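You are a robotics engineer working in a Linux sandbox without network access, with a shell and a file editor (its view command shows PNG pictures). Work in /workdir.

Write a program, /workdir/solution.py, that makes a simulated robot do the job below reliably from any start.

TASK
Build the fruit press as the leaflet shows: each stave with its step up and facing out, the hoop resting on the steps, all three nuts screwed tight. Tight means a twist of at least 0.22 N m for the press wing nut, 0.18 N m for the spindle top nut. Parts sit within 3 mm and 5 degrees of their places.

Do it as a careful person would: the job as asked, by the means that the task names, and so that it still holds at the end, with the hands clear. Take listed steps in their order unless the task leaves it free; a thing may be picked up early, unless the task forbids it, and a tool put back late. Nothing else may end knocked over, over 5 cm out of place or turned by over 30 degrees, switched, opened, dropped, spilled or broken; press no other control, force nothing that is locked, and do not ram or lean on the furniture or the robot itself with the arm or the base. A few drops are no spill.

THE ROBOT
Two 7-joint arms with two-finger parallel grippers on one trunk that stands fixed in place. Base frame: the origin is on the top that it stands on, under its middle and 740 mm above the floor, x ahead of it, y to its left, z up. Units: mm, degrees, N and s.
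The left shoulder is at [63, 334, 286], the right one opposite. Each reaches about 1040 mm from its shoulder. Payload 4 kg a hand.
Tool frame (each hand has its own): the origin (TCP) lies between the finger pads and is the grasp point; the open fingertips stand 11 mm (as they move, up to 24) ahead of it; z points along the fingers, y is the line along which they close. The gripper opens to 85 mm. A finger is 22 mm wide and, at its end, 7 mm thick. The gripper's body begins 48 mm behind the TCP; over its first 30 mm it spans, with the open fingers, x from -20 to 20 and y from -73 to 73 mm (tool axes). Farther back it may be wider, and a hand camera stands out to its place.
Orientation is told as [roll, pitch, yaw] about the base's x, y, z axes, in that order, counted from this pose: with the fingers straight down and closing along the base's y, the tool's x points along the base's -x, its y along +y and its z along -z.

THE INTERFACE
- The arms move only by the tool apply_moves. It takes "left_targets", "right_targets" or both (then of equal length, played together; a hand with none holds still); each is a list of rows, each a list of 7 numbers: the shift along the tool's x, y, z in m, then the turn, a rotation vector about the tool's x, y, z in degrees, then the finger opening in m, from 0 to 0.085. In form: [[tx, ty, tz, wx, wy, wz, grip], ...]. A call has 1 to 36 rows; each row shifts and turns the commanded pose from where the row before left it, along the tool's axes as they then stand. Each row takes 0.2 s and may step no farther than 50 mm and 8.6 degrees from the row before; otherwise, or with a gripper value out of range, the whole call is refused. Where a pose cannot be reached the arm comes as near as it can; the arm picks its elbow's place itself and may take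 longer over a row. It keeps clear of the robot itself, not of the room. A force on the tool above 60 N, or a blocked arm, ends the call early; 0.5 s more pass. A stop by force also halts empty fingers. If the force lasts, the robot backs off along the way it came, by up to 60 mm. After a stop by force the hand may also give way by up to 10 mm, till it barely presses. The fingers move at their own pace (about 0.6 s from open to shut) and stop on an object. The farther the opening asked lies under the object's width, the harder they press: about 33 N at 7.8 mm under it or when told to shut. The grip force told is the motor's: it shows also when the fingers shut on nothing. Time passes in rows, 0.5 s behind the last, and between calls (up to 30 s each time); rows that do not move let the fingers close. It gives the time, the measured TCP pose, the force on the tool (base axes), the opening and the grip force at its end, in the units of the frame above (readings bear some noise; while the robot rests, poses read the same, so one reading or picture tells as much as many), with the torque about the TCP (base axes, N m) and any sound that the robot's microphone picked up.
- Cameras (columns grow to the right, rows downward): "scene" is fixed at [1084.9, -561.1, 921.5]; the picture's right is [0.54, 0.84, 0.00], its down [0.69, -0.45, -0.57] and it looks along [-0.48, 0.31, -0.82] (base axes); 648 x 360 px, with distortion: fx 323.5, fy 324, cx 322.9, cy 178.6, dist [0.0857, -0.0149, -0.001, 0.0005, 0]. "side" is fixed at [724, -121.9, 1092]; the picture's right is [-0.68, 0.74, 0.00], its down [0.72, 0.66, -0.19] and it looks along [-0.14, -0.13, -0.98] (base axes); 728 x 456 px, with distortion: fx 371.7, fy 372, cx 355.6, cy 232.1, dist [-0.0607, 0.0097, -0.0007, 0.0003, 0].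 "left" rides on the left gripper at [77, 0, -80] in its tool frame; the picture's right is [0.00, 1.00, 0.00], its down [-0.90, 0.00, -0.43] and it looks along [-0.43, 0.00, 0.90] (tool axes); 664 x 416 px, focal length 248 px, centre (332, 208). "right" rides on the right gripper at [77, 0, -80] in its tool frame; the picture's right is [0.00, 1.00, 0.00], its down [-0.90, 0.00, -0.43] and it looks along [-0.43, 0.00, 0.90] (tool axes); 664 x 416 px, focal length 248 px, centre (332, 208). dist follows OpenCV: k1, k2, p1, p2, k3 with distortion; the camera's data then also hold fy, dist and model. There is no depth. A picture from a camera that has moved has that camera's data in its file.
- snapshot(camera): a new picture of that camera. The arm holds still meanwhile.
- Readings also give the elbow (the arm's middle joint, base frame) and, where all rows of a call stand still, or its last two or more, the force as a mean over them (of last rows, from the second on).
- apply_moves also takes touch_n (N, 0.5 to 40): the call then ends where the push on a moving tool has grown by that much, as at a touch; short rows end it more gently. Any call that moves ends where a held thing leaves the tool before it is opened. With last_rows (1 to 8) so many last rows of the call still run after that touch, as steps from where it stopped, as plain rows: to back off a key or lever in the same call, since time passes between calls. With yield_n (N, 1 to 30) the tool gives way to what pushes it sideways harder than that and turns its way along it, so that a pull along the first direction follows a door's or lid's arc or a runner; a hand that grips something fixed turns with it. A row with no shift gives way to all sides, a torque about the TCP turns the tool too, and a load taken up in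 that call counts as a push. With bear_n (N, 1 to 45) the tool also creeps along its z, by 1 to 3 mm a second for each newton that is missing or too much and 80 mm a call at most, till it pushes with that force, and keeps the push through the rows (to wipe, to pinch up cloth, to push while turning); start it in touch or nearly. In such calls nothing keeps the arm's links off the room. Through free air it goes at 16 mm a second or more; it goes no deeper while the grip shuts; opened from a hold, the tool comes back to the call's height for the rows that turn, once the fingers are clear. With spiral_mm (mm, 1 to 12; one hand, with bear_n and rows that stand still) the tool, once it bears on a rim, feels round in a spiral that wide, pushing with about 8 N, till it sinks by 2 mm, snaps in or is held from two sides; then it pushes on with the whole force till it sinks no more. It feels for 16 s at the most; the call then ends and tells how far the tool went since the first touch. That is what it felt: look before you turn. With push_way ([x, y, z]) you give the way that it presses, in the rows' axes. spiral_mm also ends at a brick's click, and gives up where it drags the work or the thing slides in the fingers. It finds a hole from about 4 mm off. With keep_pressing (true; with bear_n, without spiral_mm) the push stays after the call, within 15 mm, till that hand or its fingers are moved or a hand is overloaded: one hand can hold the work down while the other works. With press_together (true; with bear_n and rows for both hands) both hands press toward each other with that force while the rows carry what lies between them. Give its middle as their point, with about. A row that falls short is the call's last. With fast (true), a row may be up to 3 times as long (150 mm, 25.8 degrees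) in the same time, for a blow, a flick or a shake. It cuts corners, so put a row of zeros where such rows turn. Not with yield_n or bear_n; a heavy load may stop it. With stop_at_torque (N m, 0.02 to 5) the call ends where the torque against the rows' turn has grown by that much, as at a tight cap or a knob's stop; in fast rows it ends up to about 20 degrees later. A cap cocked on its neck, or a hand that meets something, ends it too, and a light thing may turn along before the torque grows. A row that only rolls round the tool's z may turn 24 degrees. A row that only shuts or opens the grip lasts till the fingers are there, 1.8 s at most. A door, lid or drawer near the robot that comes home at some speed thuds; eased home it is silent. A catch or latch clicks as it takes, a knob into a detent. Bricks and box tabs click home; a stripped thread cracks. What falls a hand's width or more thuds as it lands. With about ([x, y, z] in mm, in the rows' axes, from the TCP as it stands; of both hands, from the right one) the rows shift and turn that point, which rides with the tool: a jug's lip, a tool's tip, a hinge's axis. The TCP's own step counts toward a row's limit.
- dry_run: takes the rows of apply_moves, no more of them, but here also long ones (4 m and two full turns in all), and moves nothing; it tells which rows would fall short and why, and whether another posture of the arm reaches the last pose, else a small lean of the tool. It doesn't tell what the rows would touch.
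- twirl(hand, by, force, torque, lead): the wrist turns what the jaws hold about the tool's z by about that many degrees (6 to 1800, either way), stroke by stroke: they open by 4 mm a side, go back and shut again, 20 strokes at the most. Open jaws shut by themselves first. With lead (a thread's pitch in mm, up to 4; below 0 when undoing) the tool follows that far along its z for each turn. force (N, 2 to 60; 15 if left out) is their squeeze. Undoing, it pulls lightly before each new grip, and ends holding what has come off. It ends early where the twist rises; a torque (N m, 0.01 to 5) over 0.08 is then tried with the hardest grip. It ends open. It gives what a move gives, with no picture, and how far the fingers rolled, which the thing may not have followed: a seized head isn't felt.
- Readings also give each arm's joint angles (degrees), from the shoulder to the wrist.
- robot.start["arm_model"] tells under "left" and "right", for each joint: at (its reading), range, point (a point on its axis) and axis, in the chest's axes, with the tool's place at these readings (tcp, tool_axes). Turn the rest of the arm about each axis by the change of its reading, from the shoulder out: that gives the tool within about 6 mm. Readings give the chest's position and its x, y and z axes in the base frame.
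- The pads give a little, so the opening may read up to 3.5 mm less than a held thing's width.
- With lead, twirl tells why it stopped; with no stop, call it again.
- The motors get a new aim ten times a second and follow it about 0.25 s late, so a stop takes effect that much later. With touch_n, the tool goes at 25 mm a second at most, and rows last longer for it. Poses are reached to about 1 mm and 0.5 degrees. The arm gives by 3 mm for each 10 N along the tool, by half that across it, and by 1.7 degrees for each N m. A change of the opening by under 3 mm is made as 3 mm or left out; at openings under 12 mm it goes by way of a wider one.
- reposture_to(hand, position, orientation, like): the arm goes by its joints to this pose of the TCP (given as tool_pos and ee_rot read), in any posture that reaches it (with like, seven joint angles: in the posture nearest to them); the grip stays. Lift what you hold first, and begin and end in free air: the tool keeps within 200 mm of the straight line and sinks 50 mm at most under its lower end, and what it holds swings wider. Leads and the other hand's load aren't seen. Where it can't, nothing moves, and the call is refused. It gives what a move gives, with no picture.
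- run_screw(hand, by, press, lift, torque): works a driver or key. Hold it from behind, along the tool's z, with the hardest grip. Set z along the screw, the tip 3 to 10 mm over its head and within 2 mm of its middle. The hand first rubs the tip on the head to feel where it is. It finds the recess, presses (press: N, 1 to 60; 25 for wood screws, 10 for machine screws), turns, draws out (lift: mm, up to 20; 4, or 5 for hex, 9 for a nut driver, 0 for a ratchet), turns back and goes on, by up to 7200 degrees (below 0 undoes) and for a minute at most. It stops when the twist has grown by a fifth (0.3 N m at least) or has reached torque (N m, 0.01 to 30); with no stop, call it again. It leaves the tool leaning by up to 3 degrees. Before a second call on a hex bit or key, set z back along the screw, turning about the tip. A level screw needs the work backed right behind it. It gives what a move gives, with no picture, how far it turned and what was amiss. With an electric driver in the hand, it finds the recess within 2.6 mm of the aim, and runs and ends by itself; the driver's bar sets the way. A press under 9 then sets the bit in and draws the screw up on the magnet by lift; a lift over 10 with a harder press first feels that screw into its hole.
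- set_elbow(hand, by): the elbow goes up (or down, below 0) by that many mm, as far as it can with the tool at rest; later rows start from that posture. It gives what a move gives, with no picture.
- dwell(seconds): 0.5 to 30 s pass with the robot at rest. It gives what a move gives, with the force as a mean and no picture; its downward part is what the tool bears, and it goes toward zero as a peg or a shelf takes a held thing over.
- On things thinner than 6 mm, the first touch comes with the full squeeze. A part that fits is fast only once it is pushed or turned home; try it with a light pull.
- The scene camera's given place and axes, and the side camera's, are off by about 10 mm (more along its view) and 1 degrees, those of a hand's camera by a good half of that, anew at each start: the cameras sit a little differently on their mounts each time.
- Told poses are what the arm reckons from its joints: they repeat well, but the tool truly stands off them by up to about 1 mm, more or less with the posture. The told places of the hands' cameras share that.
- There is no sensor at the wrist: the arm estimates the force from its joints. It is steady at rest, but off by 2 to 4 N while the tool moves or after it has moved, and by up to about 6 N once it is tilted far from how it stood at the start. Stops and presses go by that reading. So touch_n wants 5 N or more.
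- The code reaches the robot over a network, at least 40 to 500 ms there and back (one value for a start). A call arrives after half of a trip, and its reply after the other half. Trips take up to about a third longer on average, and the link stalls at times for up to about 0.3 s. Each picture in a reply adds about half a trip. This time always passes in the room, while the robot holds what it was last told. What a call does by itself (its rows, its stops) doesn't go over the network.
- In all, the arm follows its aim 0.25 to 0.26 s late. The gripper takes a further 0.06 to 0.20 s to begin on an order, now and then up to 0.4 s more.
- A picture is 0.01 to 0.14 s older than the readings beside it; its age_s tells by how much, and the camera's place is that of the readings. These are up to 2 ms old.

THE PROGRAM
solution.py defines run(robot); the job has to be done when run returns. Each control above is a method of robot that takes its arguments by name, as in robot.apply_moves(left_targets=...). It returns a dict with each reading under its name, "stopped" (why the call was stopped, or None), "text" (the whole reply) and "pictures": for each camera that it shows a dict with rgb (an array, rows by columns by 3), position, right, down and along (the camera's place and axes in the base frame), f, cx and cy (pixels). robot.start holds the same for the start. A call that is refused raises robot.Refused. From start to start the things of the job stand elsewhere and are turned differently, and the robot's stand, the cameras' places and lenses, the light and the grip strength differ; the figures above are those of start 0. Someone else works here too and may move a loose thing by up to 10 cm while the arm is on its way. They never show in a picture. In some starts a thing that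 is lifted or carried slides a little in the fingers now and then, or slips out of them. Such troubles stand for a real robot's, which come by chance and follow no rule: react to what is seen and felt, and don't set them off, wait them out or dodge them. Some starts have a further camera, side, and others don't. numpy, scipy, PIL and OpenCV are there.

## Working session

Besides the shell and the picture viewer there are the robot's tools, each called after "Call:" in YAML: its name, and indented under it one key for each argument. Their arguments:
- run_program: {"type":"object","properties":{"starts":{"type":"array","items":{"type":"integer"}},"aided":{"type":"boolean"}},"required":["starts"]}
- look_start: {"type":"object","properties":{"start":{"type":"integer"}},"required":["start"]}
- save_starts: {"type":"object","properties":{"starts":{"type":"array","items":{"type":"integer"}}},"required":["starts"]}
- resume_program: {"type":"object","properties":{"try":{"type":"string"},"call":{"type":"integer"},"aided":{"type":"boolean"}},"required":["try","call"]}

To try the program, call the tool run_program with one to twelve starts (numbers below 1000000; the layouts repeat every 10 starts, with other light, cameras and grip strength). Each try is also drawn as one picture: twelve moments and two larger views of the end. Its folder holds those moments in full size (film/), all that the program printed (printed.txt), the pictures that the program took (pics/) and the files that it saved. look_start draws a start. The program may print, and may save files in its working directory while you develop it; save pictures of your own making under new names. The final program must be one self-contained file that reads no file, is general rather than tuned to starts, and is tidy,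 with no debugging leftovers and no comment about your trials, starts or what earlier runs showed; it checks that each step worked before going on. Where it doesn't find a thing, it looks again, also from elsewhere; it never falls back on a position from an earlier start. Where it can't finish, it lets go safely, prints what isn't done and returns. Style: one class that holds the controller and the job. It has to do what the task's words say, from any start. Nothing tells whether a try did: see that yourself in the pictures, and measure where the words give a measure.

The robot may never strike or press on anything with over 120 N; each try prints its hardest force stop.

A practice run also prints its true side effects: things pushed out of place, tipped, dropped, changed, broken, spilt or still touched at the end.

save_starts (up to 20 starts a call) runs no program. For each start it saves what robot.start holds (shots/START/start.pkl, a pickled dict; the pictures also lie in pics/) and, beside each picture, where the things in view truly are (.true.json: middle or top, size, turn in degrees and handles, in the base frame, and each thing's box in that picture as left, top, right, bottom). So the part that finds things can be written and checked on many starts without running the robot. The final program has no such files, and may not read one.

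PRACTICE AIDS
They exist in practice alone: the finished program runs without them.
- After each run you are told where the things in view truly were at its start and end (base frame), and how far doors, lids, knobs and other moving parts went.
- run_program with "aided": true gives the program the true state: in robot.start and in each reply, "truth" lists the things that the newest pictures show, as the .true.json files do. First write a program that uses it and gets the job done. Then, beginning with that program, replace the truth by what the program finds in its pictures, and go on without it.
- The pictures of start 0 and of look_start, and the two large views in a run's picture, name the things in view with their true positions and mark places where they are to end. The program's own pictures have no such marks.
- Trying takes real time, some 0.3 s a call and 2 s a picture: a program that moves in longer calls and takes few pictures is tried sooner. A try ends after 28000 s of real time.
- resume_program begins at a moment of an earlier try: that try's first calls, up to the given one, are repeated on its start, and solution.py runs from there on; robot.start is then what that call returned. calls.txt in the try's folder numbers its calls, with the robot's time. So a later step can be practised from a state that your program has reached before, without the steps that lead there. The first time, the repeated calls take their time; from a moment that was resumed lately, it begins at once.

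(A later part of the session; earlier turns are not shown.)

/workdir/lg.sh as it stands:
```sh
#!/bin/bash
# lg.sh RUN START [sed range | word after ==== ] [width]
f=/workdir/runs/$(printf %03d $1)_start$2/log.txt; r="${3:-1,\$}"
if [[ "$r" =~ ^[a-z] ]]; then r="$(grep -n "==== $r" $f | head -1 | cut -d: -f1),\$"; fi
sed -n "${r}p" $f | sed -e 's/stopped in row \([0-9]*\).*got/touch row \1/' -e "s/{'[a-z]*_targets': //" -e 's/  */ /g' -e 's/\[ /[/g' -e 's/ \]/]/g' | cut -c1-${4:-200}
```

```bash
cd /workdir && for s in 50 51 52 53 54 55 56 57 58 59; do echo -n "$s: "; grep LOWERED runs/022_start$s/log.txt | awk '{printf "%s%s:%s ", substr($2,1,2), ($3=="True"?"":"!"), $5}'; echo; done; ./lg.sh 22 59 bar 200 | sed -n '18,75p' | grep -vE "snap|refit|align base" | sed -e 's/ J \[.*//'
```

```text
50: ri:3 st:5 st:1 st:1 st:1 st:1 st:1 st:1 st:1 st:1 st:1 ho:1 pl:11 be:1 ba:1 
51: ri:13 st:2 st:1 st:1 st:1 st:3 st:2 st:1 st:9 st:1 st:1 ho:1 pl:51 be:2 ba!:64 ba:25 
52: ri:2 st:1 st:26 st:1 st:2 st:1 st:5 st:1 st:2 st:1 st:1 ho:1 pl:1 be:1 ba:1 
53: ri:3 st:1 st:1 st:1 st:1 st:1 st:1 st:1 st:3 st:1 st:1 ho:1 pl:1 be:3 ba:28 
54: ri:2 st:1 st:2 st:1 st:1 st:1 st:1 st:1 st:1 st:1 st:1 ho:1 pl:1 be:1 ba:1 
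55: ri:2 st:1 st:1 st:1 st:1 st:1 st:1 st:1 st:1 st:1 st:1 ho:1 pl:1 be:3 ba:1 
56: ri:2 st:1 st:1 st:1 st:2 st:31 st:2 st:1 st:1 st:1 st:3 ho:1 pl:1 be:1 ba:15 
57: ri:2 st:1 st:1 st:2 st:1 st:17 st:1 st:7 st:1 st:29 st!:57 st:1 ho:1 pl:1 be:1 ba:11 
58: ri:2 st:1 st:1 st:1 st:1 st:1 st:1 st:1 st:1 st:1 st:1 ho:1 pl:1 be:1 
59: ri:3 st:2 st:1 st:1 st:11 st:1 st:1 st:1 st:1 st:1 st:1 ho:1 pl:1 be:1 ba!:77 ba:1 
 approach bar 0.53 n671 by [-0.4, -0.9, -0.7] [-0.8, -1.0, -0.0]
#471 t1279.7 r fetch.grasp 4 10 at [311.8 -226.5 37.2] [-0.3 -30.1 146.] F [-0.5 -1.8 1.3] Tz -0.15 gap 39.9 0.1
#472 t1281.2 r squeeze.set_fingers 1 at [312. -226.4 37.3] [-0.4 -30. 146.] F [-0.2 -1.6 1.4] Tz -0.15 gap 28.1 28.6
#473 t1282.4 r advance.fetch 2 at [311.8 -227. 67.5] [-0.2 -29.9 145.9] F [-0.1 -0.7 0.3] Tz -0.32 gap 28.1 28.8
 check_hold bar 0.48 n165 by [-0.7, 0.2, -0.2] [0.2, 0.6, 0.2]
 slid? 0.52 in tool [-0.8, 0.3, 0.8] [-0.3, -2.0, -0.1]
#475 t1285.2 r set_down.travel 6 at [456.9 -62.6 61.4] [0. -28.2 119.4] F [-2.3 -2. 0.3] Tz -0.31 gap 28.1 29.0
 check_hold bar 0.57 n164 by [0.5, -1.1, -0.3] [-2.2, -1.3, 0.3]
#477 t1288.2 r advance.set_down 2 6 at [456.4 -63.9 29.1] [-0.2 -30.7 119.6] F [0. -1.6 3.9] Tz 0.2 gap 28.1 28.5
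#478 t1289.4 r let_go.set_fingers 1 at [456.5 -63.6 27.7] [-0.2 -30.6 119.6] F [-0.2 -0.5 1.7] Tz 0.23 gap 39.5 0.0
#479 t1290.6 r let_go.rise 2 at [455.6 -63.8 67.7] [-0.2 -30.6 119.6] F [0.4 -2.4 0.] Tz -0.34 gap 39.5 0.0
#480 t1294.3 r peek.travel 10 at [422.1 -48.9 155.8] [0. 11.6 180.] F [0.5 0.4 0.5] Tz -0.15 gap 39.5 0.0
#481 t1295.7 r travel.set_fingers 1 at [422.1 -48.8 155.7] [0. 11.5 179.9] F [0.4 0.3 0.5] Tz -0.16 gap 85.1 0.2
#483 t1301.0 r peek.travel 16 at [424. -89.9 150.6] [0.1 -16.5 59.8] F [0.6 0.6 1.] Tz -0.05 gap 85.1 0.1
 recognise bar 0.70 n480 by [1.0, 1.2, -1.0] [2.7, 1.8, 0.0]
 match bar near [446, -49, 6] 108t 0.70 n479 [447.4, -47.6, -1.0] rpy [4.0, 0.3, 30.1] 1.4s
 match bar near [448, -48, 5] 16t 0.70 n479 [447.3, -47.5, -1.0] rpy [4.6, 0.3, 30.1] 0.3s
 match bar near [446, -49, 6] 720t 0.70 n479 [447.4, -47.6, -1.0] rpy [4.0, 0.3, 30.1] 4.0s
 match bar near [448, -48, 5] 16t 0.70 n479 [447.3, -47.5, -1.0] rpy [4.7, 0.3, 30.1] 0.5s
EXAMINED bar True [447.3, -47.5, 1.2] rpy [4.6, 0.3, 30.1]
PLAN bar right final True score 2.2 w27.6 grip [0.0, 0.0, 25.9] rpy [0.0, 0.0, 0.0] tilt 5->0 to [367.0, 131.8, 230.5] rpy [0.0, 0.0, -135.5] 0.9s
#485 t1308.0 r travel.set_fingers 1 at [423.4 -90.1 149.7] [0.1 -16.4 59.9] F [0.9 0.2 0.7] Tz -0.03 gap 42.2 0.1
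#486 t1312.8 r approach.travel 19 at [449.7 -49.7 82.5] [-4.9 -0.2 -150.] F [-0.5 -0.4 0.8] Tz 0.03 gap 42.2 0.0
 approach bar 0.65 n710 by [0.1, -0.2, -2.3] [-1.2, -0.6, -0.0]
#488 t1316.6 r fetch.grasp 4 10 at [449.7 -48.8 27.8] [-5.2 0.5 -150.2] F [-1. 1. 1.8] Tz 0.06 gap 42.2 0.1
#489 t1318.0 r squeeze.set_fingers 1 at [449.4 -49.1 27.3] [-5.2 0.5 -150.2] F [-1.1 0.9 1.4] Tz 0.08 gap 28.5 28.4
#490 t1319.3 r advance.fetch 2 at [449.6 -49. 57.5] [-5.1 0.5 -150.2] F [1.8 0. -0.2] Tz -0.09 gap 28.5 29.1
 check_hold bar 0.43 n183 by [-0.4, -1.0, -1.5] [-1.3, 1.0, -0.0]
#492 t1323.6 r fit_in.travel 13 at [368.1 132.7 305.] [-0.9 1.4 -135.4] F [0.9 0.7 -0.8] Tz -0.16 gap 28.5 29.2
 check_hold bar 0.39 n183 by [-0.2, -0.1, -0.7] [-0.0, 0.1, 0.0]
 align bar 0.59 n351 by [-0.1, -0.7, 0.0] [0.0, 0.0, 0.3]
#494 t1325.8 r advance.fit_in 2 at [368.1 131.6 293.9] [-0.5 1.7 -134.9] F [0. 0.9 -1.5] Tz 0.04 gap 28.5 29.0
 check_hold bar 0.39 n185 by [0.0, -0.3, 0.4] [-0.3, 0.0, -0.5]
 slid? 0.43 in tool [4.0, -0.2, -5.4] [0.0, 9.0, -0.3]
 align bar 0.57 n367 by [-0.1, -0.7, 0.0] [0.0, 0.0, 0.3]
#496 t1330.1 r press.press 13 7 at [368.7 132.3 268.7] [-0.5 -6.8 -135.] F [2.2 0.9 1.] Tz 0.07 gap 28.1 28.7
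 >> ["touch row 12"]
#497 t1331.7 r press.press 4 11 at [368.8 132.3 268.6] [-0.8 -6.8 -135.] F [2.2 0.8 9.2] Tz 0.06 gap 28.1 28.8
#498 t1333.3 r press.press 1 11 at [368.2 132.2 267.4] [-0.7 -6.9 -135.1] F [2.4 2.7 -1.7] Tz 0.0 gap 28.1 29.3
 >> ["touch row 1"]
 PRESSED bar to 13.7 off aim [0.8 0.5 -6.1] grip [0.3, -0.3, 2.8] rpy [0.6, -7.4, 0.1]
#499 t1334.3 r lower.lower 1 at [368.8 132. 274.6] [-0.7 -7.4 -135.2] F [3.9 3.5 -3.4] Tz -0.27 gap 28.1 28.6
 check_hold bar 0.27 n173 by [0.1, 0.0, 1.5] [0.2, -0.3, 0.0]
```

```bash
cd /workdir && ls && wc -l src/*.py && cat mk.sh && cat harness.py
```

```text
__pycache__
ba.py
base.py
cov.py
cov2.py
dev.py
exp
fake.py
harness.py
harness_old.py
kin.py
lg.sh
mk.sh
mounts19.pkl
mounts_pads.pkl
mounts_true.pkl
nuts0.pkl
pics
runs
shots
solution.py
src
src_old1
src_old2
src_old3
src_old4
src_old5
start0
sum22.py
t1.py
t10.py
t11.py
t12.py
t13.py
t14.py
t15.py
t16.py
t17.py
t18.py
t19.py
t2.py
t20.py
t21.py
t22.py
t23.py
t24.py
t25.py
t26.py
t27.py
t28.py
t29.py
t3.py
t30.py
t31.py
t32.py
t33.py
t34.py
t35.py
t36.py
t4.py
t5.py
t6.py
t7.py
t8.py
t9.py
tool.py
util.py
v
worlds
   331 src/a_geometry.py
   103 src/b_parts.py
   264 src/c_vision.py
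   211 src/d_arm.py
   205 src/d_grips.py
   957 src/e_control.py
     4 src/z_run.py
  2075 total
#!/bin/bash
# mk.sh        -> final solution.py ; mk.sh dev [experiment.py] -> with logging harness
cd /workdir
if [ -n "$1" ]; then cat src/[a-y]_*.py harness.py $2 > solution.py; else cat src/*.py > solution.py; fi
python -c "import ast;ast.parse(open('/workdir/solution.py').read())"


# ---------------------------------------------------------------- dev harness
import json, pickle, time, os, sys, builtins, warnings, traceback, resource
warnings.simplefilter("ignore")
np.set_printoptions(precision=1, suppress=True, linewidth=200)
LIMIT=4200; T0=time.time(); LOG=open('log.txt','w')
def print(*a,**k):
    k.pop('flush',None); builtins.print(*a,file=LOG,flush=True,**k)
    if os.getcwd().startswith('/tmp/fake') or str(a[0]).startswith(('Setback','Giving','Not in','The ','Leaving','Looking','CRASH')): builtins.print(*a,**k)
def show(T): return 'None' if T is None else f'{np.round(T[:3,3],1).tolist()} rpy {np.round(Rotation.from_matrix(T[:3,:3]).as_euler("xyz",degrees=True),1).tolist()}'
def delta(A,B): return f'{np.round((B-A)[:3,3],1).tolist()} {np.round(rotation_vector(B@inverse(A)),1).tolist()}'
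fit0,match0,search0=fit,match,search
def fit(s,T,views,spread,*a,**k):
    r=fit0(s,T,views,spread,*a,**k); f=sys._getframe(1); who=f.f_code.co_name
    if who in("refit","align","check_hold","recognise","approach"):
        t=f.f_locals.get('thing') or f.f_locals.get('part')
        print(f'      {who} {t.name} {r.share:.2f} n{r.count} by {delta(T,r.pose)}')
        if who=='refit' and t.name=='stave' and sys._getframe(2).f_code.co_name=="approach":
            print(f'        facing margin {r.share-fit0(s,r.pose@turn(Z,180),views,spread,*a,**k).share:.2f}')
    return r
def search(s,poses,*a,**k):
    r=search0(s,poses,*a,**k); f=sys._getframe(1)
    if f.f_code.co_name=='check_hold':
        b=f.f_locals['best']; T=f.f_locals['tool']
        if r.share>b.share+.04: print(f'      slid? {r.share:.2f} in tool {delta(inverse(T)@f.f_locals["part"].pose,inverse(T)@r.pose)}')
    return r
def match(thing,s,point,turns,views,others):
    t=time.time(); r=match0(thing,s,point,turns,views,others)
    print(f'      match {thing.name} near {np.round(point).astype(int).tolist()} {len(turns)}t {r.share:.2f} n{r.count} {show(r.pose)} {time.time()-t:.1f}s'); return r
class Dev(FruitPress):
    n = 0; nv = 0
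    def call(self, control, **k):
        self.n += 1
        if time.time()-T0>LIMIT: raise TimeoutError
        try: r = super().call(control, **k)
        except RuntimeError as e: self.n -= 1; print('REFUSED',control,e); raise
        if control != 'snapshot':
            extra = [l for l in r['text'].split('\n') if l and not l.startswith(('left_', 'right_', 'clock', 'chest')) and 'joints allow' not in l and not l.startswith(('hardest','stops so'))]
            o = {a: (len(b) if 'targets' in a else b) for a, b in k.items() if a not in ('like','hand','position','orientation')}
            R = self.reading; f=sys._getframe(1); who=[]
            while f and len(who)<2:
                if f.f_code.co_name not in("play","slide","call","run_route",'<genexpr>','swing_above_goal'): who.append(f.f_code.co_name)
                f=f.f_back
            print(f"#{self.n} t{r.get('clock')} {self.hand[0]} {who[1]}.{who[0]}", *o.values(), 'at', R('tool_pos'), R('ee_rot'), 'F', R('wrist_force'), 'Tz', R('ft_torque')[2], 'gap', R('finger_gap'), R('finger_force'), 'J', R('joint angles').round().astype(int), *(['\n      >>', extra] if extra else []))
        else:
            c = k['camera']; P = r['pictures'][c]; name = f'v{self.nv:03d}'; self.nv += 1
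            cv2.imwrite(name + '.png', P['rgb'][:, :, ::-1])
            d = {k: (v.tolist() if hasattr(v, 'tolist') else v) for k, v in P.items() if k != 'rgb'}
            d['state'] = {k: v for k, v in self.readings.items() if k.startswith(('left_', 'right_'))}
            d['truth'] = r.get('truth'); d['hand'] = c; d['mount'] = self.mounts[c].tolist(); d['table']=np.asarray(self.tables.get(c,np.zeros(3))).tolist()
            d['things'] = [(t.name, t.pose.tolist()) for t in self.things if t.pose is not None]
            json.dump(d, open(name + '.json', 'w'))
            print(f'#{self.n} snap {name}')
        return r
    def plan(self,part):
        t=time.time(); m=super().plan(part); g=m.grip
        print(f'PLAN {part.name} {m.hand} final {getattr(m,"final","PUSH")} score {m.score:.1f} w{g.width}{"R"*getattr(g,"rough",0)} grip {show(g.pose@DOWN)} tilt {angle_between((m.source@g.pose)[:3,2],-Z):.0f}->{angle_between((m.target@g.pose)[:3,2],-Z):.0f} to {show(m.target)} {time.time()-t:.1f}s'); return m
    def examine(self,part,lead,again=True):
        r=super().examine(part,lead,again); print('EXAMINED',part.name,r,show(part.pose)); return r
    def find_parts(self,views,*a):
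        super().find_parts(views,*a); print('WORLD',*[f'\n   {t.name} {show(t.pose)}' for t in self.things[1:] if t.name!='stave'])
    def lower(self,berth):
        n=self.n; r=super().lower(berth); print('LOWERED',self.held.name,r,'calls',self.n-n,delta(self.base.pose@berth,self.held.pose)); return r
    def press(self,goal,height):
        r=super().press(goal,height); T=self.tool()
        print(f'   PRESSED {self.held.name} to {r:.1f} off aim',np.round(T[:3,:3].T@(T-self.aim)[:3,3],1),'grip',show(inverse(self.held.grip.pose)@inverse(self.held.in_hand))); return r
    def land(self,berth):
        n=self.n; r=super().land(berth); print('LANDED',self.held.name,r,'calls',self.n-n,delta(self.base.pose@berth,self.held.pose)); return r
    def misplaced(self,part):
        r=super().misplaced(part)
        if r[0]<10: print('   off seat',part.name,np.array(r))
        return r
    def install(self,part):
        self.save(part); super().install(part)
    def advance(self,part):
        self.save(part,False); super().advance(part)
    KEYS=('pose','berth','seat','leads','sure','tight')
    def save(self,part,loud=True):
        I=lambda t:None if t is None else [i for i,x in enumerate(self.things) if x is t][0]
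        pickle.dump(dict(things=[({k:vars(t)[k] for k in self.KEYS if k in vars(t)},I(t.carrier)) for t in self.things],part=I(part),**{k:vars(self)[k] for k in ('aims','openings','hand','mounts','tables','n')}),open(f'at{self.n}.pkl','wb'))
        if loud: print(f'==== {part.name}: call {self.n}, t{self.readings["clock"]}, real {time.time()-T0:.0f} s, cpu {time.process_time():.0f} s, {resource.getrusage(resource.RUSAGE_SELF).ru_maxrss>>10} MB')
    def restore(self,run,n):
        d=pickle.load(open(f'/workdir/runs/{run}/at{n}.pkl','rb'))
        for t,(v,c) in zip(self.things,d.pop('things')): vars(t).update(v); t.carrier=None if c is None else self.things[c]
        part=self.things[d.pop('part')]; vars(self).update(d); return part
def run(robot):
    d=Dev(robot)
    try: job(d)
    except Exception: print('CRASH',traceback.format_exc())
    print('==== end',d.readings['clock'],f'real {time.time()-T0:.0f} cpu {time.process_time():.0f}')
def job(d): d.build()
```

```bash
cd /workdir && cat src/a_geometry.py src/b_parts.py
```

```text
"""Builds the fruit press: ring, staves, hoop, plunger, beam, wing nuts, turning bar, top nut.

Units are mm, degrees and N. Poses are 4 x 4 matrices in the robot's base frame.
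"""
from itertools import product
from types import SimpleNamespace as Record

import cv2
import numpy as np
from scipy import ndimage
from scipy.optimize import linear_sum_assignment
from scipy.spatial import ConvexHull
from scipy.spatial.transform import Rotation

X, Y, Z = np.eye(3)


# ---------------------------------------------------------------- poses

def unit(v):
    v = np.asarray(v, float)
    return v / np.maximum(np.linalg.norm(v, axis=-1, keepdims=True), 1e-12)


def shift(x=0.0, y=0.0, z=0.0):
    T = np.eye(4)
    T[:3, 3] = x, y, z
    return T


def turn(axis, angle=1.0):
    """Turn by the rotation vector axis * angle."""
    T = np.eye(4)
    T[:3, :3] = cv2.Rodrigues(np.radians(np.asarray(axis, float) * angle))[0]
    return T


def frame(origin, z, x):
    """Pose at origin with this z axis, and its x axis as near to x as can be."""
    T = shift(*origin)
    z = unit(z)
    y = unit(np.cross(z, x))
    T[:3, :3] = np.stack([np.cross(y, z), y, z], axis=1)
    return T


def inverse(T):
    return np.linalg.inv(T)


def place(T, points):
    return np.asarray(points, float) @ T[:3, :3].T + T[:3, 3]


def place_balls(poses, balls):
    """The balls (rows of centre and radius) as they lie at each of these poses."""
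    centres = balls[:, :3] @ poses[:, :3, :3].transpose(0, 2, 1) + poses[:, None, :3, 3]
    return np.dstack([centres, np.broadcast_to(balls[:, 3], centres.shape[:2])])


def about(point, T):
    """The turn T, made about a point."""
    return shift(*point) @ T @ shift(*-np.asarray(point, float))


def rotation_vector(R):
    return Rotation.from_matrix(R[:3, :3]).as_rotvec(degrees=True)


def heading(angle):
    return np.array([np.cos(np.radians(angle)), np.sin(np.radians(angle)), 0.0])


def bearing(v):
    return float(np.degrees(np.arctan2(v[1], v[0])))


def angle_between(a, b):
    return float(np.degrees(np.arccos(np.clip(unit(a) @ unit(b), -1, 1))))


def distance(a, b):
    return float(np.linalg.norm(np.asarray(a, float) - b))


def swing(a, b):
    """The rotation vector that takes direction a to b."""
    return unit(np.cross(a, b)) * angle_between(a, b)


def lifted(T, height):
    return shift(z=height) @ T


def blend(A, B, stride=40.0, angle=8.0, long_way=False):
    """Poses after A up to B: z leans over the short way, while the pose rolls about it."""
    lean = swing(A[:3, 2], B[:3, 2])
    roll = bearing((turn(lean) @ A)[:3, :3].T @ B[:3, 0])
    if long_way:
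        roll -= np.copysign(360, roll)
    count = int(max(distance(A[:3, 3], B[:3, 3]) / stride, np.hypot(np.linalg.norm(lean), roll) / angle)) + 1
    shares = np.arange(1, count + 1)[:, None] / count
    leans, rolls = (Rotation.from_rotvec(shares * v, degrees=True).as_matrix() for v in (lean, roll * Z))
    poses = np.tile(np.eye(4), (count, 1, 1))
    poses[:, :3, :3] = leans @ A[:3, :3] @ rolls
    poses[:, :3, 3] = A[:3, 3] + shares * (B[:3, 3] - A[:3, 3])
    return poses


def through(start, poses, **steps):
    """The way from start through these poses, in small steps."""
    return np.concatenate([blend(A, B, **steps) for A, B in zip([start, *poses], poses)])


def apart(A, B):
    """Distance and angle between two poses."""
    return distance(A[:3, 3], B[:3, 3]), float(np.linalg.norm(rotation_vector(inverse(A) @ B)))


def both_ways(*values):
    return sorted({*values, *(-v for v in values)})


def spun(step, end=360):
    return [turn(Z, a) for a in range(0, end, step)]


def attitudes(step, rolls):
    """Turns that point z every way, with each of these rolls about it."""
    return [turn(Z, slew) @ turn(X, lean) @ roll for lean in range(0, 181, step) for roll in rolls
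            for slew in np.linspace(0, 360, max(1, round(360 * np.sin(np.radians(lean)) / step)), endpoint=False)]


def grid(radius, step, heights=(0,)):
    ticks = np.arange(-(radius // step), radius // step + 1) * step
    return np.array([p for p in product(ticks, ticks, heights) if np.hypot(*p[:2]) <= radius], float)


def outside(outline, points):
    """How far the points lie outside the convex hull of the outline's points, seen from above."""
    sides = ConvexHull(outline[:, :2]).equations
    return (points[..., :2] @ sides[:, :2].T + sides[:, 2]).max(axis=-1)


# ---------------------------------------------------------------- shapes
#
# A shape holds what a camera can see of a thing and what a hand can bump into:
#   edges   rows of point, direction and the normals of the two faces that meet there
#   cones   rows of two axis points and two radii, whose outlines depend on the view
#   solids  convex pieces, each an array of corner points

def shape(edges=(), cones=(), solids=()):
    return Record(edges=np.reshape(edges, (-1, 4, 3)), cones=np.reshape(cones, (-1, 8)),
                  solids=[np.asarray(s, float) for s in solids], hulls=None)


def join(*shapes):
    return shape(np.concatenate([s.edges for s in shapes]), np.concatenate([s.cones for s in shapes]),
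                 [solid for s in shapes for solid in s.solids])


def moved(s, T):
    edges = s.edges @ T[:3, :3].T
    edges[:, 0] += T[:3, 3]
    cones = np.c_[place(T, s.cones[:, :3]), place(T, s.cones[:, 3:6]), s.cones[:, 6:]]
    return shape(edges, cones, [place(T, solid) for solid in s.solids])


def bulk(s):
    """The shape without anything to match in a picture."""
    return shape(solids=s.solids)


def cropped(s, centre, radius):
    """The shape with only those edges and outlines that lie near the centre."""
    edges, cones = (np.linalg.norm(points - centre, axis=1) < radius for points in (s.edges[:, 0], s.cones[:, 3:6]))
    return shape(s.edges[edges], s.cones[cones], s.solids)


def corners(s, T=np.eye(4)):
    return place(T, np.concatenate(s.solids))


def grounded(s, T, height=0.0):
    """The pose, raised or lowered till the shape's lowest point is at this height."""
    return lifted(T, height - corners(s, T)[:, 2].min())


def line(a, b, n1, n2, step):
    a, b = np.asarray(a, float), np.asarray(b, float)
    count = max(1, round(distance(a, b) / step))
    return [(a + (b - a) * (i + 0.5) / count, unit(b - a), n1, n2) for i in range(count)]


def rectangle(width, depth, x=0.0, y=0.0):
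    return np.array([(-1, -1), (1, -1), (1, 1), (-1, 1)]) * (width / 2, depth / 2) + (x, y)


def circle(radius, count=24, x=0.0, y=0.0):
    angles = np.linspace(0, 2 * np.pi, count, endpoint=False)
    return np.c_[x + radius * np.cos(angles), y + radius * np.sin(angles)]


def rim(outline, z, face=1, hole=False, step=3.0):
    """Edges round an anticlockwise outline on a face that looks up (1) or down (-1)."""
    edges = []
    for a, b in zip(outline, np.roll(outline, -1, axis=0)):
        side = unit([b[1] - a[1], a[0] - b[0], 0])
        edges += line([*a, z], [*b, z], face * Z, face * Z if hole else side, step)
    return shape(edges)


def tier(outline, z):
    return np.c_[outline, np.full(len(outline), z)]


def polytope(*tiers, step=3.0):
    """The convex hull of these sets of points, with its sharp edges."""
    points = np.vstack(tiers)
    hull, edges = ConvexHull(points), []
    for face, (triangle, neighbours) in enumerate(zip(hull.simplices, hull.neighbors)):
        for far_corner, neighbour in enumerate(neighbours):
            n1, n2 = hull.equations[[face, neighbour], :3]
            if face < neighbour and n1 @ n2 < 0.9:
                edges += line(*points[np.delete(triangle, far_corner)], n1, n2, step)
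    return shape(edges, solids=[points])


def prism(outline, z0, z1, step=3.0):
    return polytope(tier(outline, z0), tier(outline, z1), step=step)


def box(width, depth, z0, z1, x=0.0, y=0.0, step=3.0):
    return prism(rectangle(width, depth, x, y), z0, z1, step)


def rod(r0, r1, z0, z1, ends=(1, -1), step=3.0):
    """A cylinder or cone on the z axis, with rims at the named ends (1 top, -1 foot)."""
    solid = [(*p, z) for r, z in ((r0, z0), (r1, z1)) for p in circle(r, 12 if r0 < 20 else 24)]
    body = shape(cones=[0, 0, z0, 0, 0, z1, r0, r1], solids=[solid])
    rims = [rim(circle(r, max(16, int(6.3 * r / step))), z, face, step=99)
            for r, z, face in ((r1, z1, 1), (r0, z0, -1)) if face in ends]
    return join(body, *rims)


def tube(inner, outer, z0, z1, step=3.0):
    count = int(6.3 * outer / step)
    sector = [(*(r * heading(a)[:2]), z) for r in (inner + 0.4, outer) for a in (-7.5, 7.5) for z in (z0, z1)]
    body = shape(cones=[0, 0, z0, 0, 0, z1, outer, outer],
                 solids=[place(turn(Z, a), sector) for a in range(0, 360, 15)])
    return join(body, *[rim(circle(r, count), z, face, hole=r == inner, step=99)
                        for r in (inner, outer) for z, face in ((z1, 1), (z0, -1))])


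def hulls(s):
    """Face planes, bounding boxes and bounding spheres of a shape's solids."""
    if s.hulls is None:
        faces = [np.unique(ConvexHull(solid).equations.round(4), axis=0) for solid in s.solids]
        most = max(len(f) for f in faces)
        centres = np.array([solid.mean(axis=0) for solid in s.solids])
        lows, highs = (np.array([end(solid, axis=0) for solid in s.solids]) for end in (np.min, np.max))
        s.hulls = Record(
            planes=np.array([np.vstack([f] + [f[:1]] * (most - len(f))) for f in faces]), centres=centres,
            lows=lows, highs=highs, low=lows.min(axis=0), high=highs.max(axis=0),
            radii=np.array([np.linalg.norm(solid - c, axis=1).max() for solid, c in zip(s.solids, centres)]))
    return s.hulls


def hidden(s, T, eye, points):
    """Which points the shape at pose T hides from the eye."""
    h, back = hulls(s), inverse(T)
    eye, points = place(back, eye), place(back, points)
    rays = points - eye
    along = np.clip((h.centres - eye) @ rays.T / (rays ** 2).sum(axis=1), 0, 1)
    gaps = np.linalg.norm(eye + along[..., None] * rays - h.centres[:, None], axis=2)
    solid, ray = np.nonzero(gaps < h.radii[:, None])
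    planes = h.planes[solid]
    start = planes[..., :3] @ eye + planes[..., 3] + 0.3
    slope = np.einsum("nfk,nk->nf", planes[..., :3], rays[ray])
    slope[slope == 0] = 1e-9
    cut = -start / slope
    enter = np.where(slope < 0, cut, 0).max(axis=1, initial=0)
    leave = np.where(slope > 0, cut, 1).min(axis=1, initial=1)
    result = np.zeros(len(points), bool)
    result[ray[enter < leave]] = True
    return result


def gaps_to(s, T, balls, enough):
    """For each set of balls (rows of centre and radius), its distance to the shape at pose T."""
    h = hulls(s)
    result = np.full(len(balls), float(enough))
    centres = place(inverse(T), balls[..., :3])
    outside = np.maximum(h.low - centres, centres - h.high).max(axis=-1)
    which, ball = np.nonzero(outside - balls[..., 3] < enough)
    centres, radii = centres[which, ball], balls[which, ball, 3]
    for planes, low, high in zip(h.planes, h.lows, h.highs):
        rough = np.linalg.norm(np.maximum(np.maximum(low - centres, centres - high), 0), axis=1)
        near = rough - radii < enough
        if near.any():
            depth = (centres[near] @ planes[:, :3].T + planes[:, 3]).max(axis=1)
            np.minimum.at(result, which[near], np.where(depth > 0, np.maximum(depth, rough[near]), depth) - radii[near])
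    return result


def visible_edges(s, T, eye, others=(), most=1500):
    """Points and directions, in the shape's frame, of the edges and outlines that the eye sees."""
    local = place(inverse(T), eye)
    facing = (np.einsum("nfk,nk->nf", s.edges[:, 2:], unit(local - s.edges[:, 0])) > 0.03).any(axis=1)
    points, ways = [s.edges[facing, 0]], [s.edges[facing, 1]]
    for cone in s.cones:
        a, b, ra, rb = cone[:3], cone[3:6], cone[6], cone[7]
        axis, length = unit(b - a), distance(a, b)
        height = (local - a) @ axis
        out = local - a - height * axis
        cos = (ra + (rb - ra) * height / length) / max(np.linalg.norm(out), 1e-6)
        if abs(cos) < 0.97:
            count = max(2, int(length / 2.5))
            for side in (1, -1):
                radial = cos * unit(out) + side * np.sqrt(1 - cos ** 2) * np.cross(axis, unit(out))
                way = b - a + (rb - ra) * radial
                points.append(a + ra * radial + np.outer((np.arange(count) + 0.5) / count, way))
                ways.append(np.tile(unit(way), (count, 1)))
    points, ways = np.concatenate(points), np.concatenate(ways)
    some = np.linspace(0, len(points) - 1, min(most, len(points))).astype(int)
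    points, ways = points[some], ways[some]
    for other, pose in [(s, T), *others]:
        keep = ~hidden(other, pose, eye, place(T, points))
        points, ways = points[keep], ways[keep]
    return points, ways



# ---------------------------------------------------------------- the shapes of the things
#
# Each part's frame has z up as it stands in the finished press, with the origin in its foot.
# The base's x runs from post to post and its spout points along -y.

MAT_TOP, BLOCK_TOP, RAIL_TOP, PAN_FLOOR = 8.0, 18.0, 20.0, 30.0
POST_X, POST_SHOULDER, POST_TOP = 82.0, 170.0, 203.0
RING_HEIGHT, SLOT_RADIUS = 17.0, 50.0
STAVE_HEIGHT, STAVE_STEP = 102.0, 88.0
HOOP_HEIGHT, BAR_HEIGHT = 26.0, 12.0
BEAM_HEIGHT, SQUARE_FOOT, SQUARE_TOP, SPINDLE_TOP = 16.0, 60.5, 71.0, 86.5
THREAD_PITCH = 1.25

# The ring's slots in the order of filling, those away from the spout first. A stave's step looks along its -y.
SLOTS = [turn(Z, angle + 90) @ shift(y=-SLOT_RADIUS) for angle in (18, 90, 162, 54, 126, 198, 270, 342, 234, 306)]
RACK_SLOTS = [shift(x, y, MAT_TOP) for x in range(-104, 105, 52) for y in (-35, 35)]
RACK_REST = shift(0, 107, 53.6)


def base_shape():
    def oval(a, b):
        points = circle(1, 72)
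        return points * (a, b) / (np.abs(points) ** 5).sum(axis=1, keepdims=True) ** 0.2

    outer, inner, top = oval(111.5, 82), oval(106.5, 77), 37.9
    edges = join(prism(outer, 22, top, step=5), rim(inner, top, hole=True, step=5)).edges
    at_spout = (np.abs(edges[:, 0, 0]) < 12) & (edges[:, 0, 1] < 0)
    walls = [[(*p, z) for p in (*outer[[i - 3, i]], *inner[[i - 3, i]]) for z in (0, top)] for i in range(0, 72, 3)]
    floor = [(*p, z) for p in inner[::3] for z in (0, PAN_FLOOR)]
    post = join(rod(7.9, 7.9, PAN_FLOOR, 167, ends=(1,)), rod(3.9, 3.9, 167, 199, ends=()),
                rod(3.9, 2, 199, POST_TOP, ends=()))
    return join(shape(edges[~at_spout], solids=[*walls, floor]), box(20, 22, 24, top - 2, y=-92.5),
                moved(post, shift(POST_X)), moved(post, shift(-POST_X)))


def ring_shape():
    slot = rim(rectangle(24, 12), RING_HEIGHT, hole=True)
    ear = join(box(37.3, 26, 0, 10, x=76.65), rim(circle(8.9, 20, POST_X), 10, hole=True))
    return join(tube(40, 63, 0, RING_HEIGHT), ear, moved(ear, turn(Z, 180)), *[moved(slot, T) for T in SLOTS])


def stave_shape():
    plank, tongue = rectangle(24, 12), rectangle(24, 6, y=3)
    s = join(polytope(tier(rectangle(21, 9), 0), tier(plank, 2.5), tier(plank, STAVE_STEP), step=2),
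             polytope(tier(tongue, STAVE_STEP), tier(tongue, 98), tier(rectangle(19.6, 1.6, y=3), STAVE_HEIGHT), step=2))
    seam = np.isclose(s.edges[:, 0, 2], STAVE_STEP) & (s.edges[:, 0, 1] > 0.1)
    return shape(s.edges[~seam], solids=s.solids)


def plunger_shape():
    return join(rod(39.4, 39.4, 0, 15.6), rod(12.3, 12.3, 15.6, 89, ends=()), rod(12.35, 12.35, 89, 92))


def beam_shape():
    holes = [rim(circle(4.5, 16, x), BEAM_HEIGHT, hole=True) for x in (POST_X, -POST_X)]
    spindle = join(rod(8.1, 8.1, -42.5, 0, ends=(-1,)), rod(13.2, 13.2, BEAM_HEIGHT, 24.2),
                   rod(8.1, 8.1, 24.2, 55.3, ends=()), rod(9.5, 9.5, 55.3, SQUARE_FOOT, step=2),
                   box(10, 10, SQUARE_FOOT, SQUARE_TOP, step=2), rod(3.1, 3.1, SQUARE_TOP, 82.5, ends=()),
                   rod(3.1, 1.5, 82.5, SPINDLE_TOP, ends=()))
    return join(box(195.5, 28, 0, BEAM_HEIGHT), *holes, spindle)


def bar_shape():
    arm = join(rod(3, 3, 14, 39, ends=()), rod(5.85, 5.85, 39, 62, ends=(-1,)), rod(5.85, 3.35, 62, 65, ends=(1,)))
    holes = [rim(rectangle(11.2, 11.2), z, face, hole=True, step=2) for z, face in ((BAR_HEIGHT, 1), (0, -1))]
    return join(box(27.6, 27.6, 0, BAR_HEIGHT, step=2), *holes,
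                *[moved(arm, shift(z=BAR_HEIGHT / 2) @ turn(Y, a)) for a in (90, -90)])


def bore(height):
    return join(*[rim(circle(3.8, 16), z, face, hole=True) for z, face in ((height, 1), (0, -1))])


def wing_nut_shape():
    outline = [(7.2, 3.3), (12.5, 4), (20.9, 15.3), (19.2, 20.8), (13.6, 21.7), (7.2, 11)]
    wing = moved(prism(outline, -1.85, 1.85, step=1.5), turn(X, 90))
    return join(rod(8.8, 8.8, 0, 11, step=1.5), bore(11), wing, moved(wing, turn(Z, 180)))


def top_nut_shape():
    return join(rod(13.4, 13.4, 4.4, 16.6, step=1.5), rod(8, 8, 0, 4.4, ends=(-1,), step=1.5), bore(16.6))


def rack_shape():
    """The rack's frame lies on the table amid its ten slots."""
    rails = [box(248, 22, MAT_TOP, RAIL_TOP, y=y, step=6) for y in (35, -35)]
    pegs = [moved(rod(3.2, 3.2, MAT_TOP, 17, ends=(1,)), shift(x, -110)) for x in (110, -110)]
    rests = [box(12, 41, MAT_TOP, 58, x=x, y=107, step=6) for x in (58, -58)]
    return join(box(270, 280, 0, MAT_TOP, y=-5, step=6), *rails, *pegs, *rests, box(24, 24, MAT_TOP, BLOCK_TOP, y=-110))


def leaflet_shape():
    """A board that leans back toward +y on a wedge."""
    board = moved(box(442, 3, 0, 306, y=1.5, step=8), turn(X, -30))
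    return join(board, shape(solids=[np.vstack([board.solids[0], board.solids[0] * (1, 1, 0)])]))


def stand_shape(arms):
    """The robot's camera mast and the pedestals of its arms."""
    pedestals = [moved(rod(58, 58, 0, arm.points[1, 2] + 50), shift(*arm.points[0, :2])) for arm in arms]
    return bulk(join(rod(46, 46, 0, 52), rod(32, 32, 52, 210), rod(22, 22, 210, 1100), *pedestals))
```

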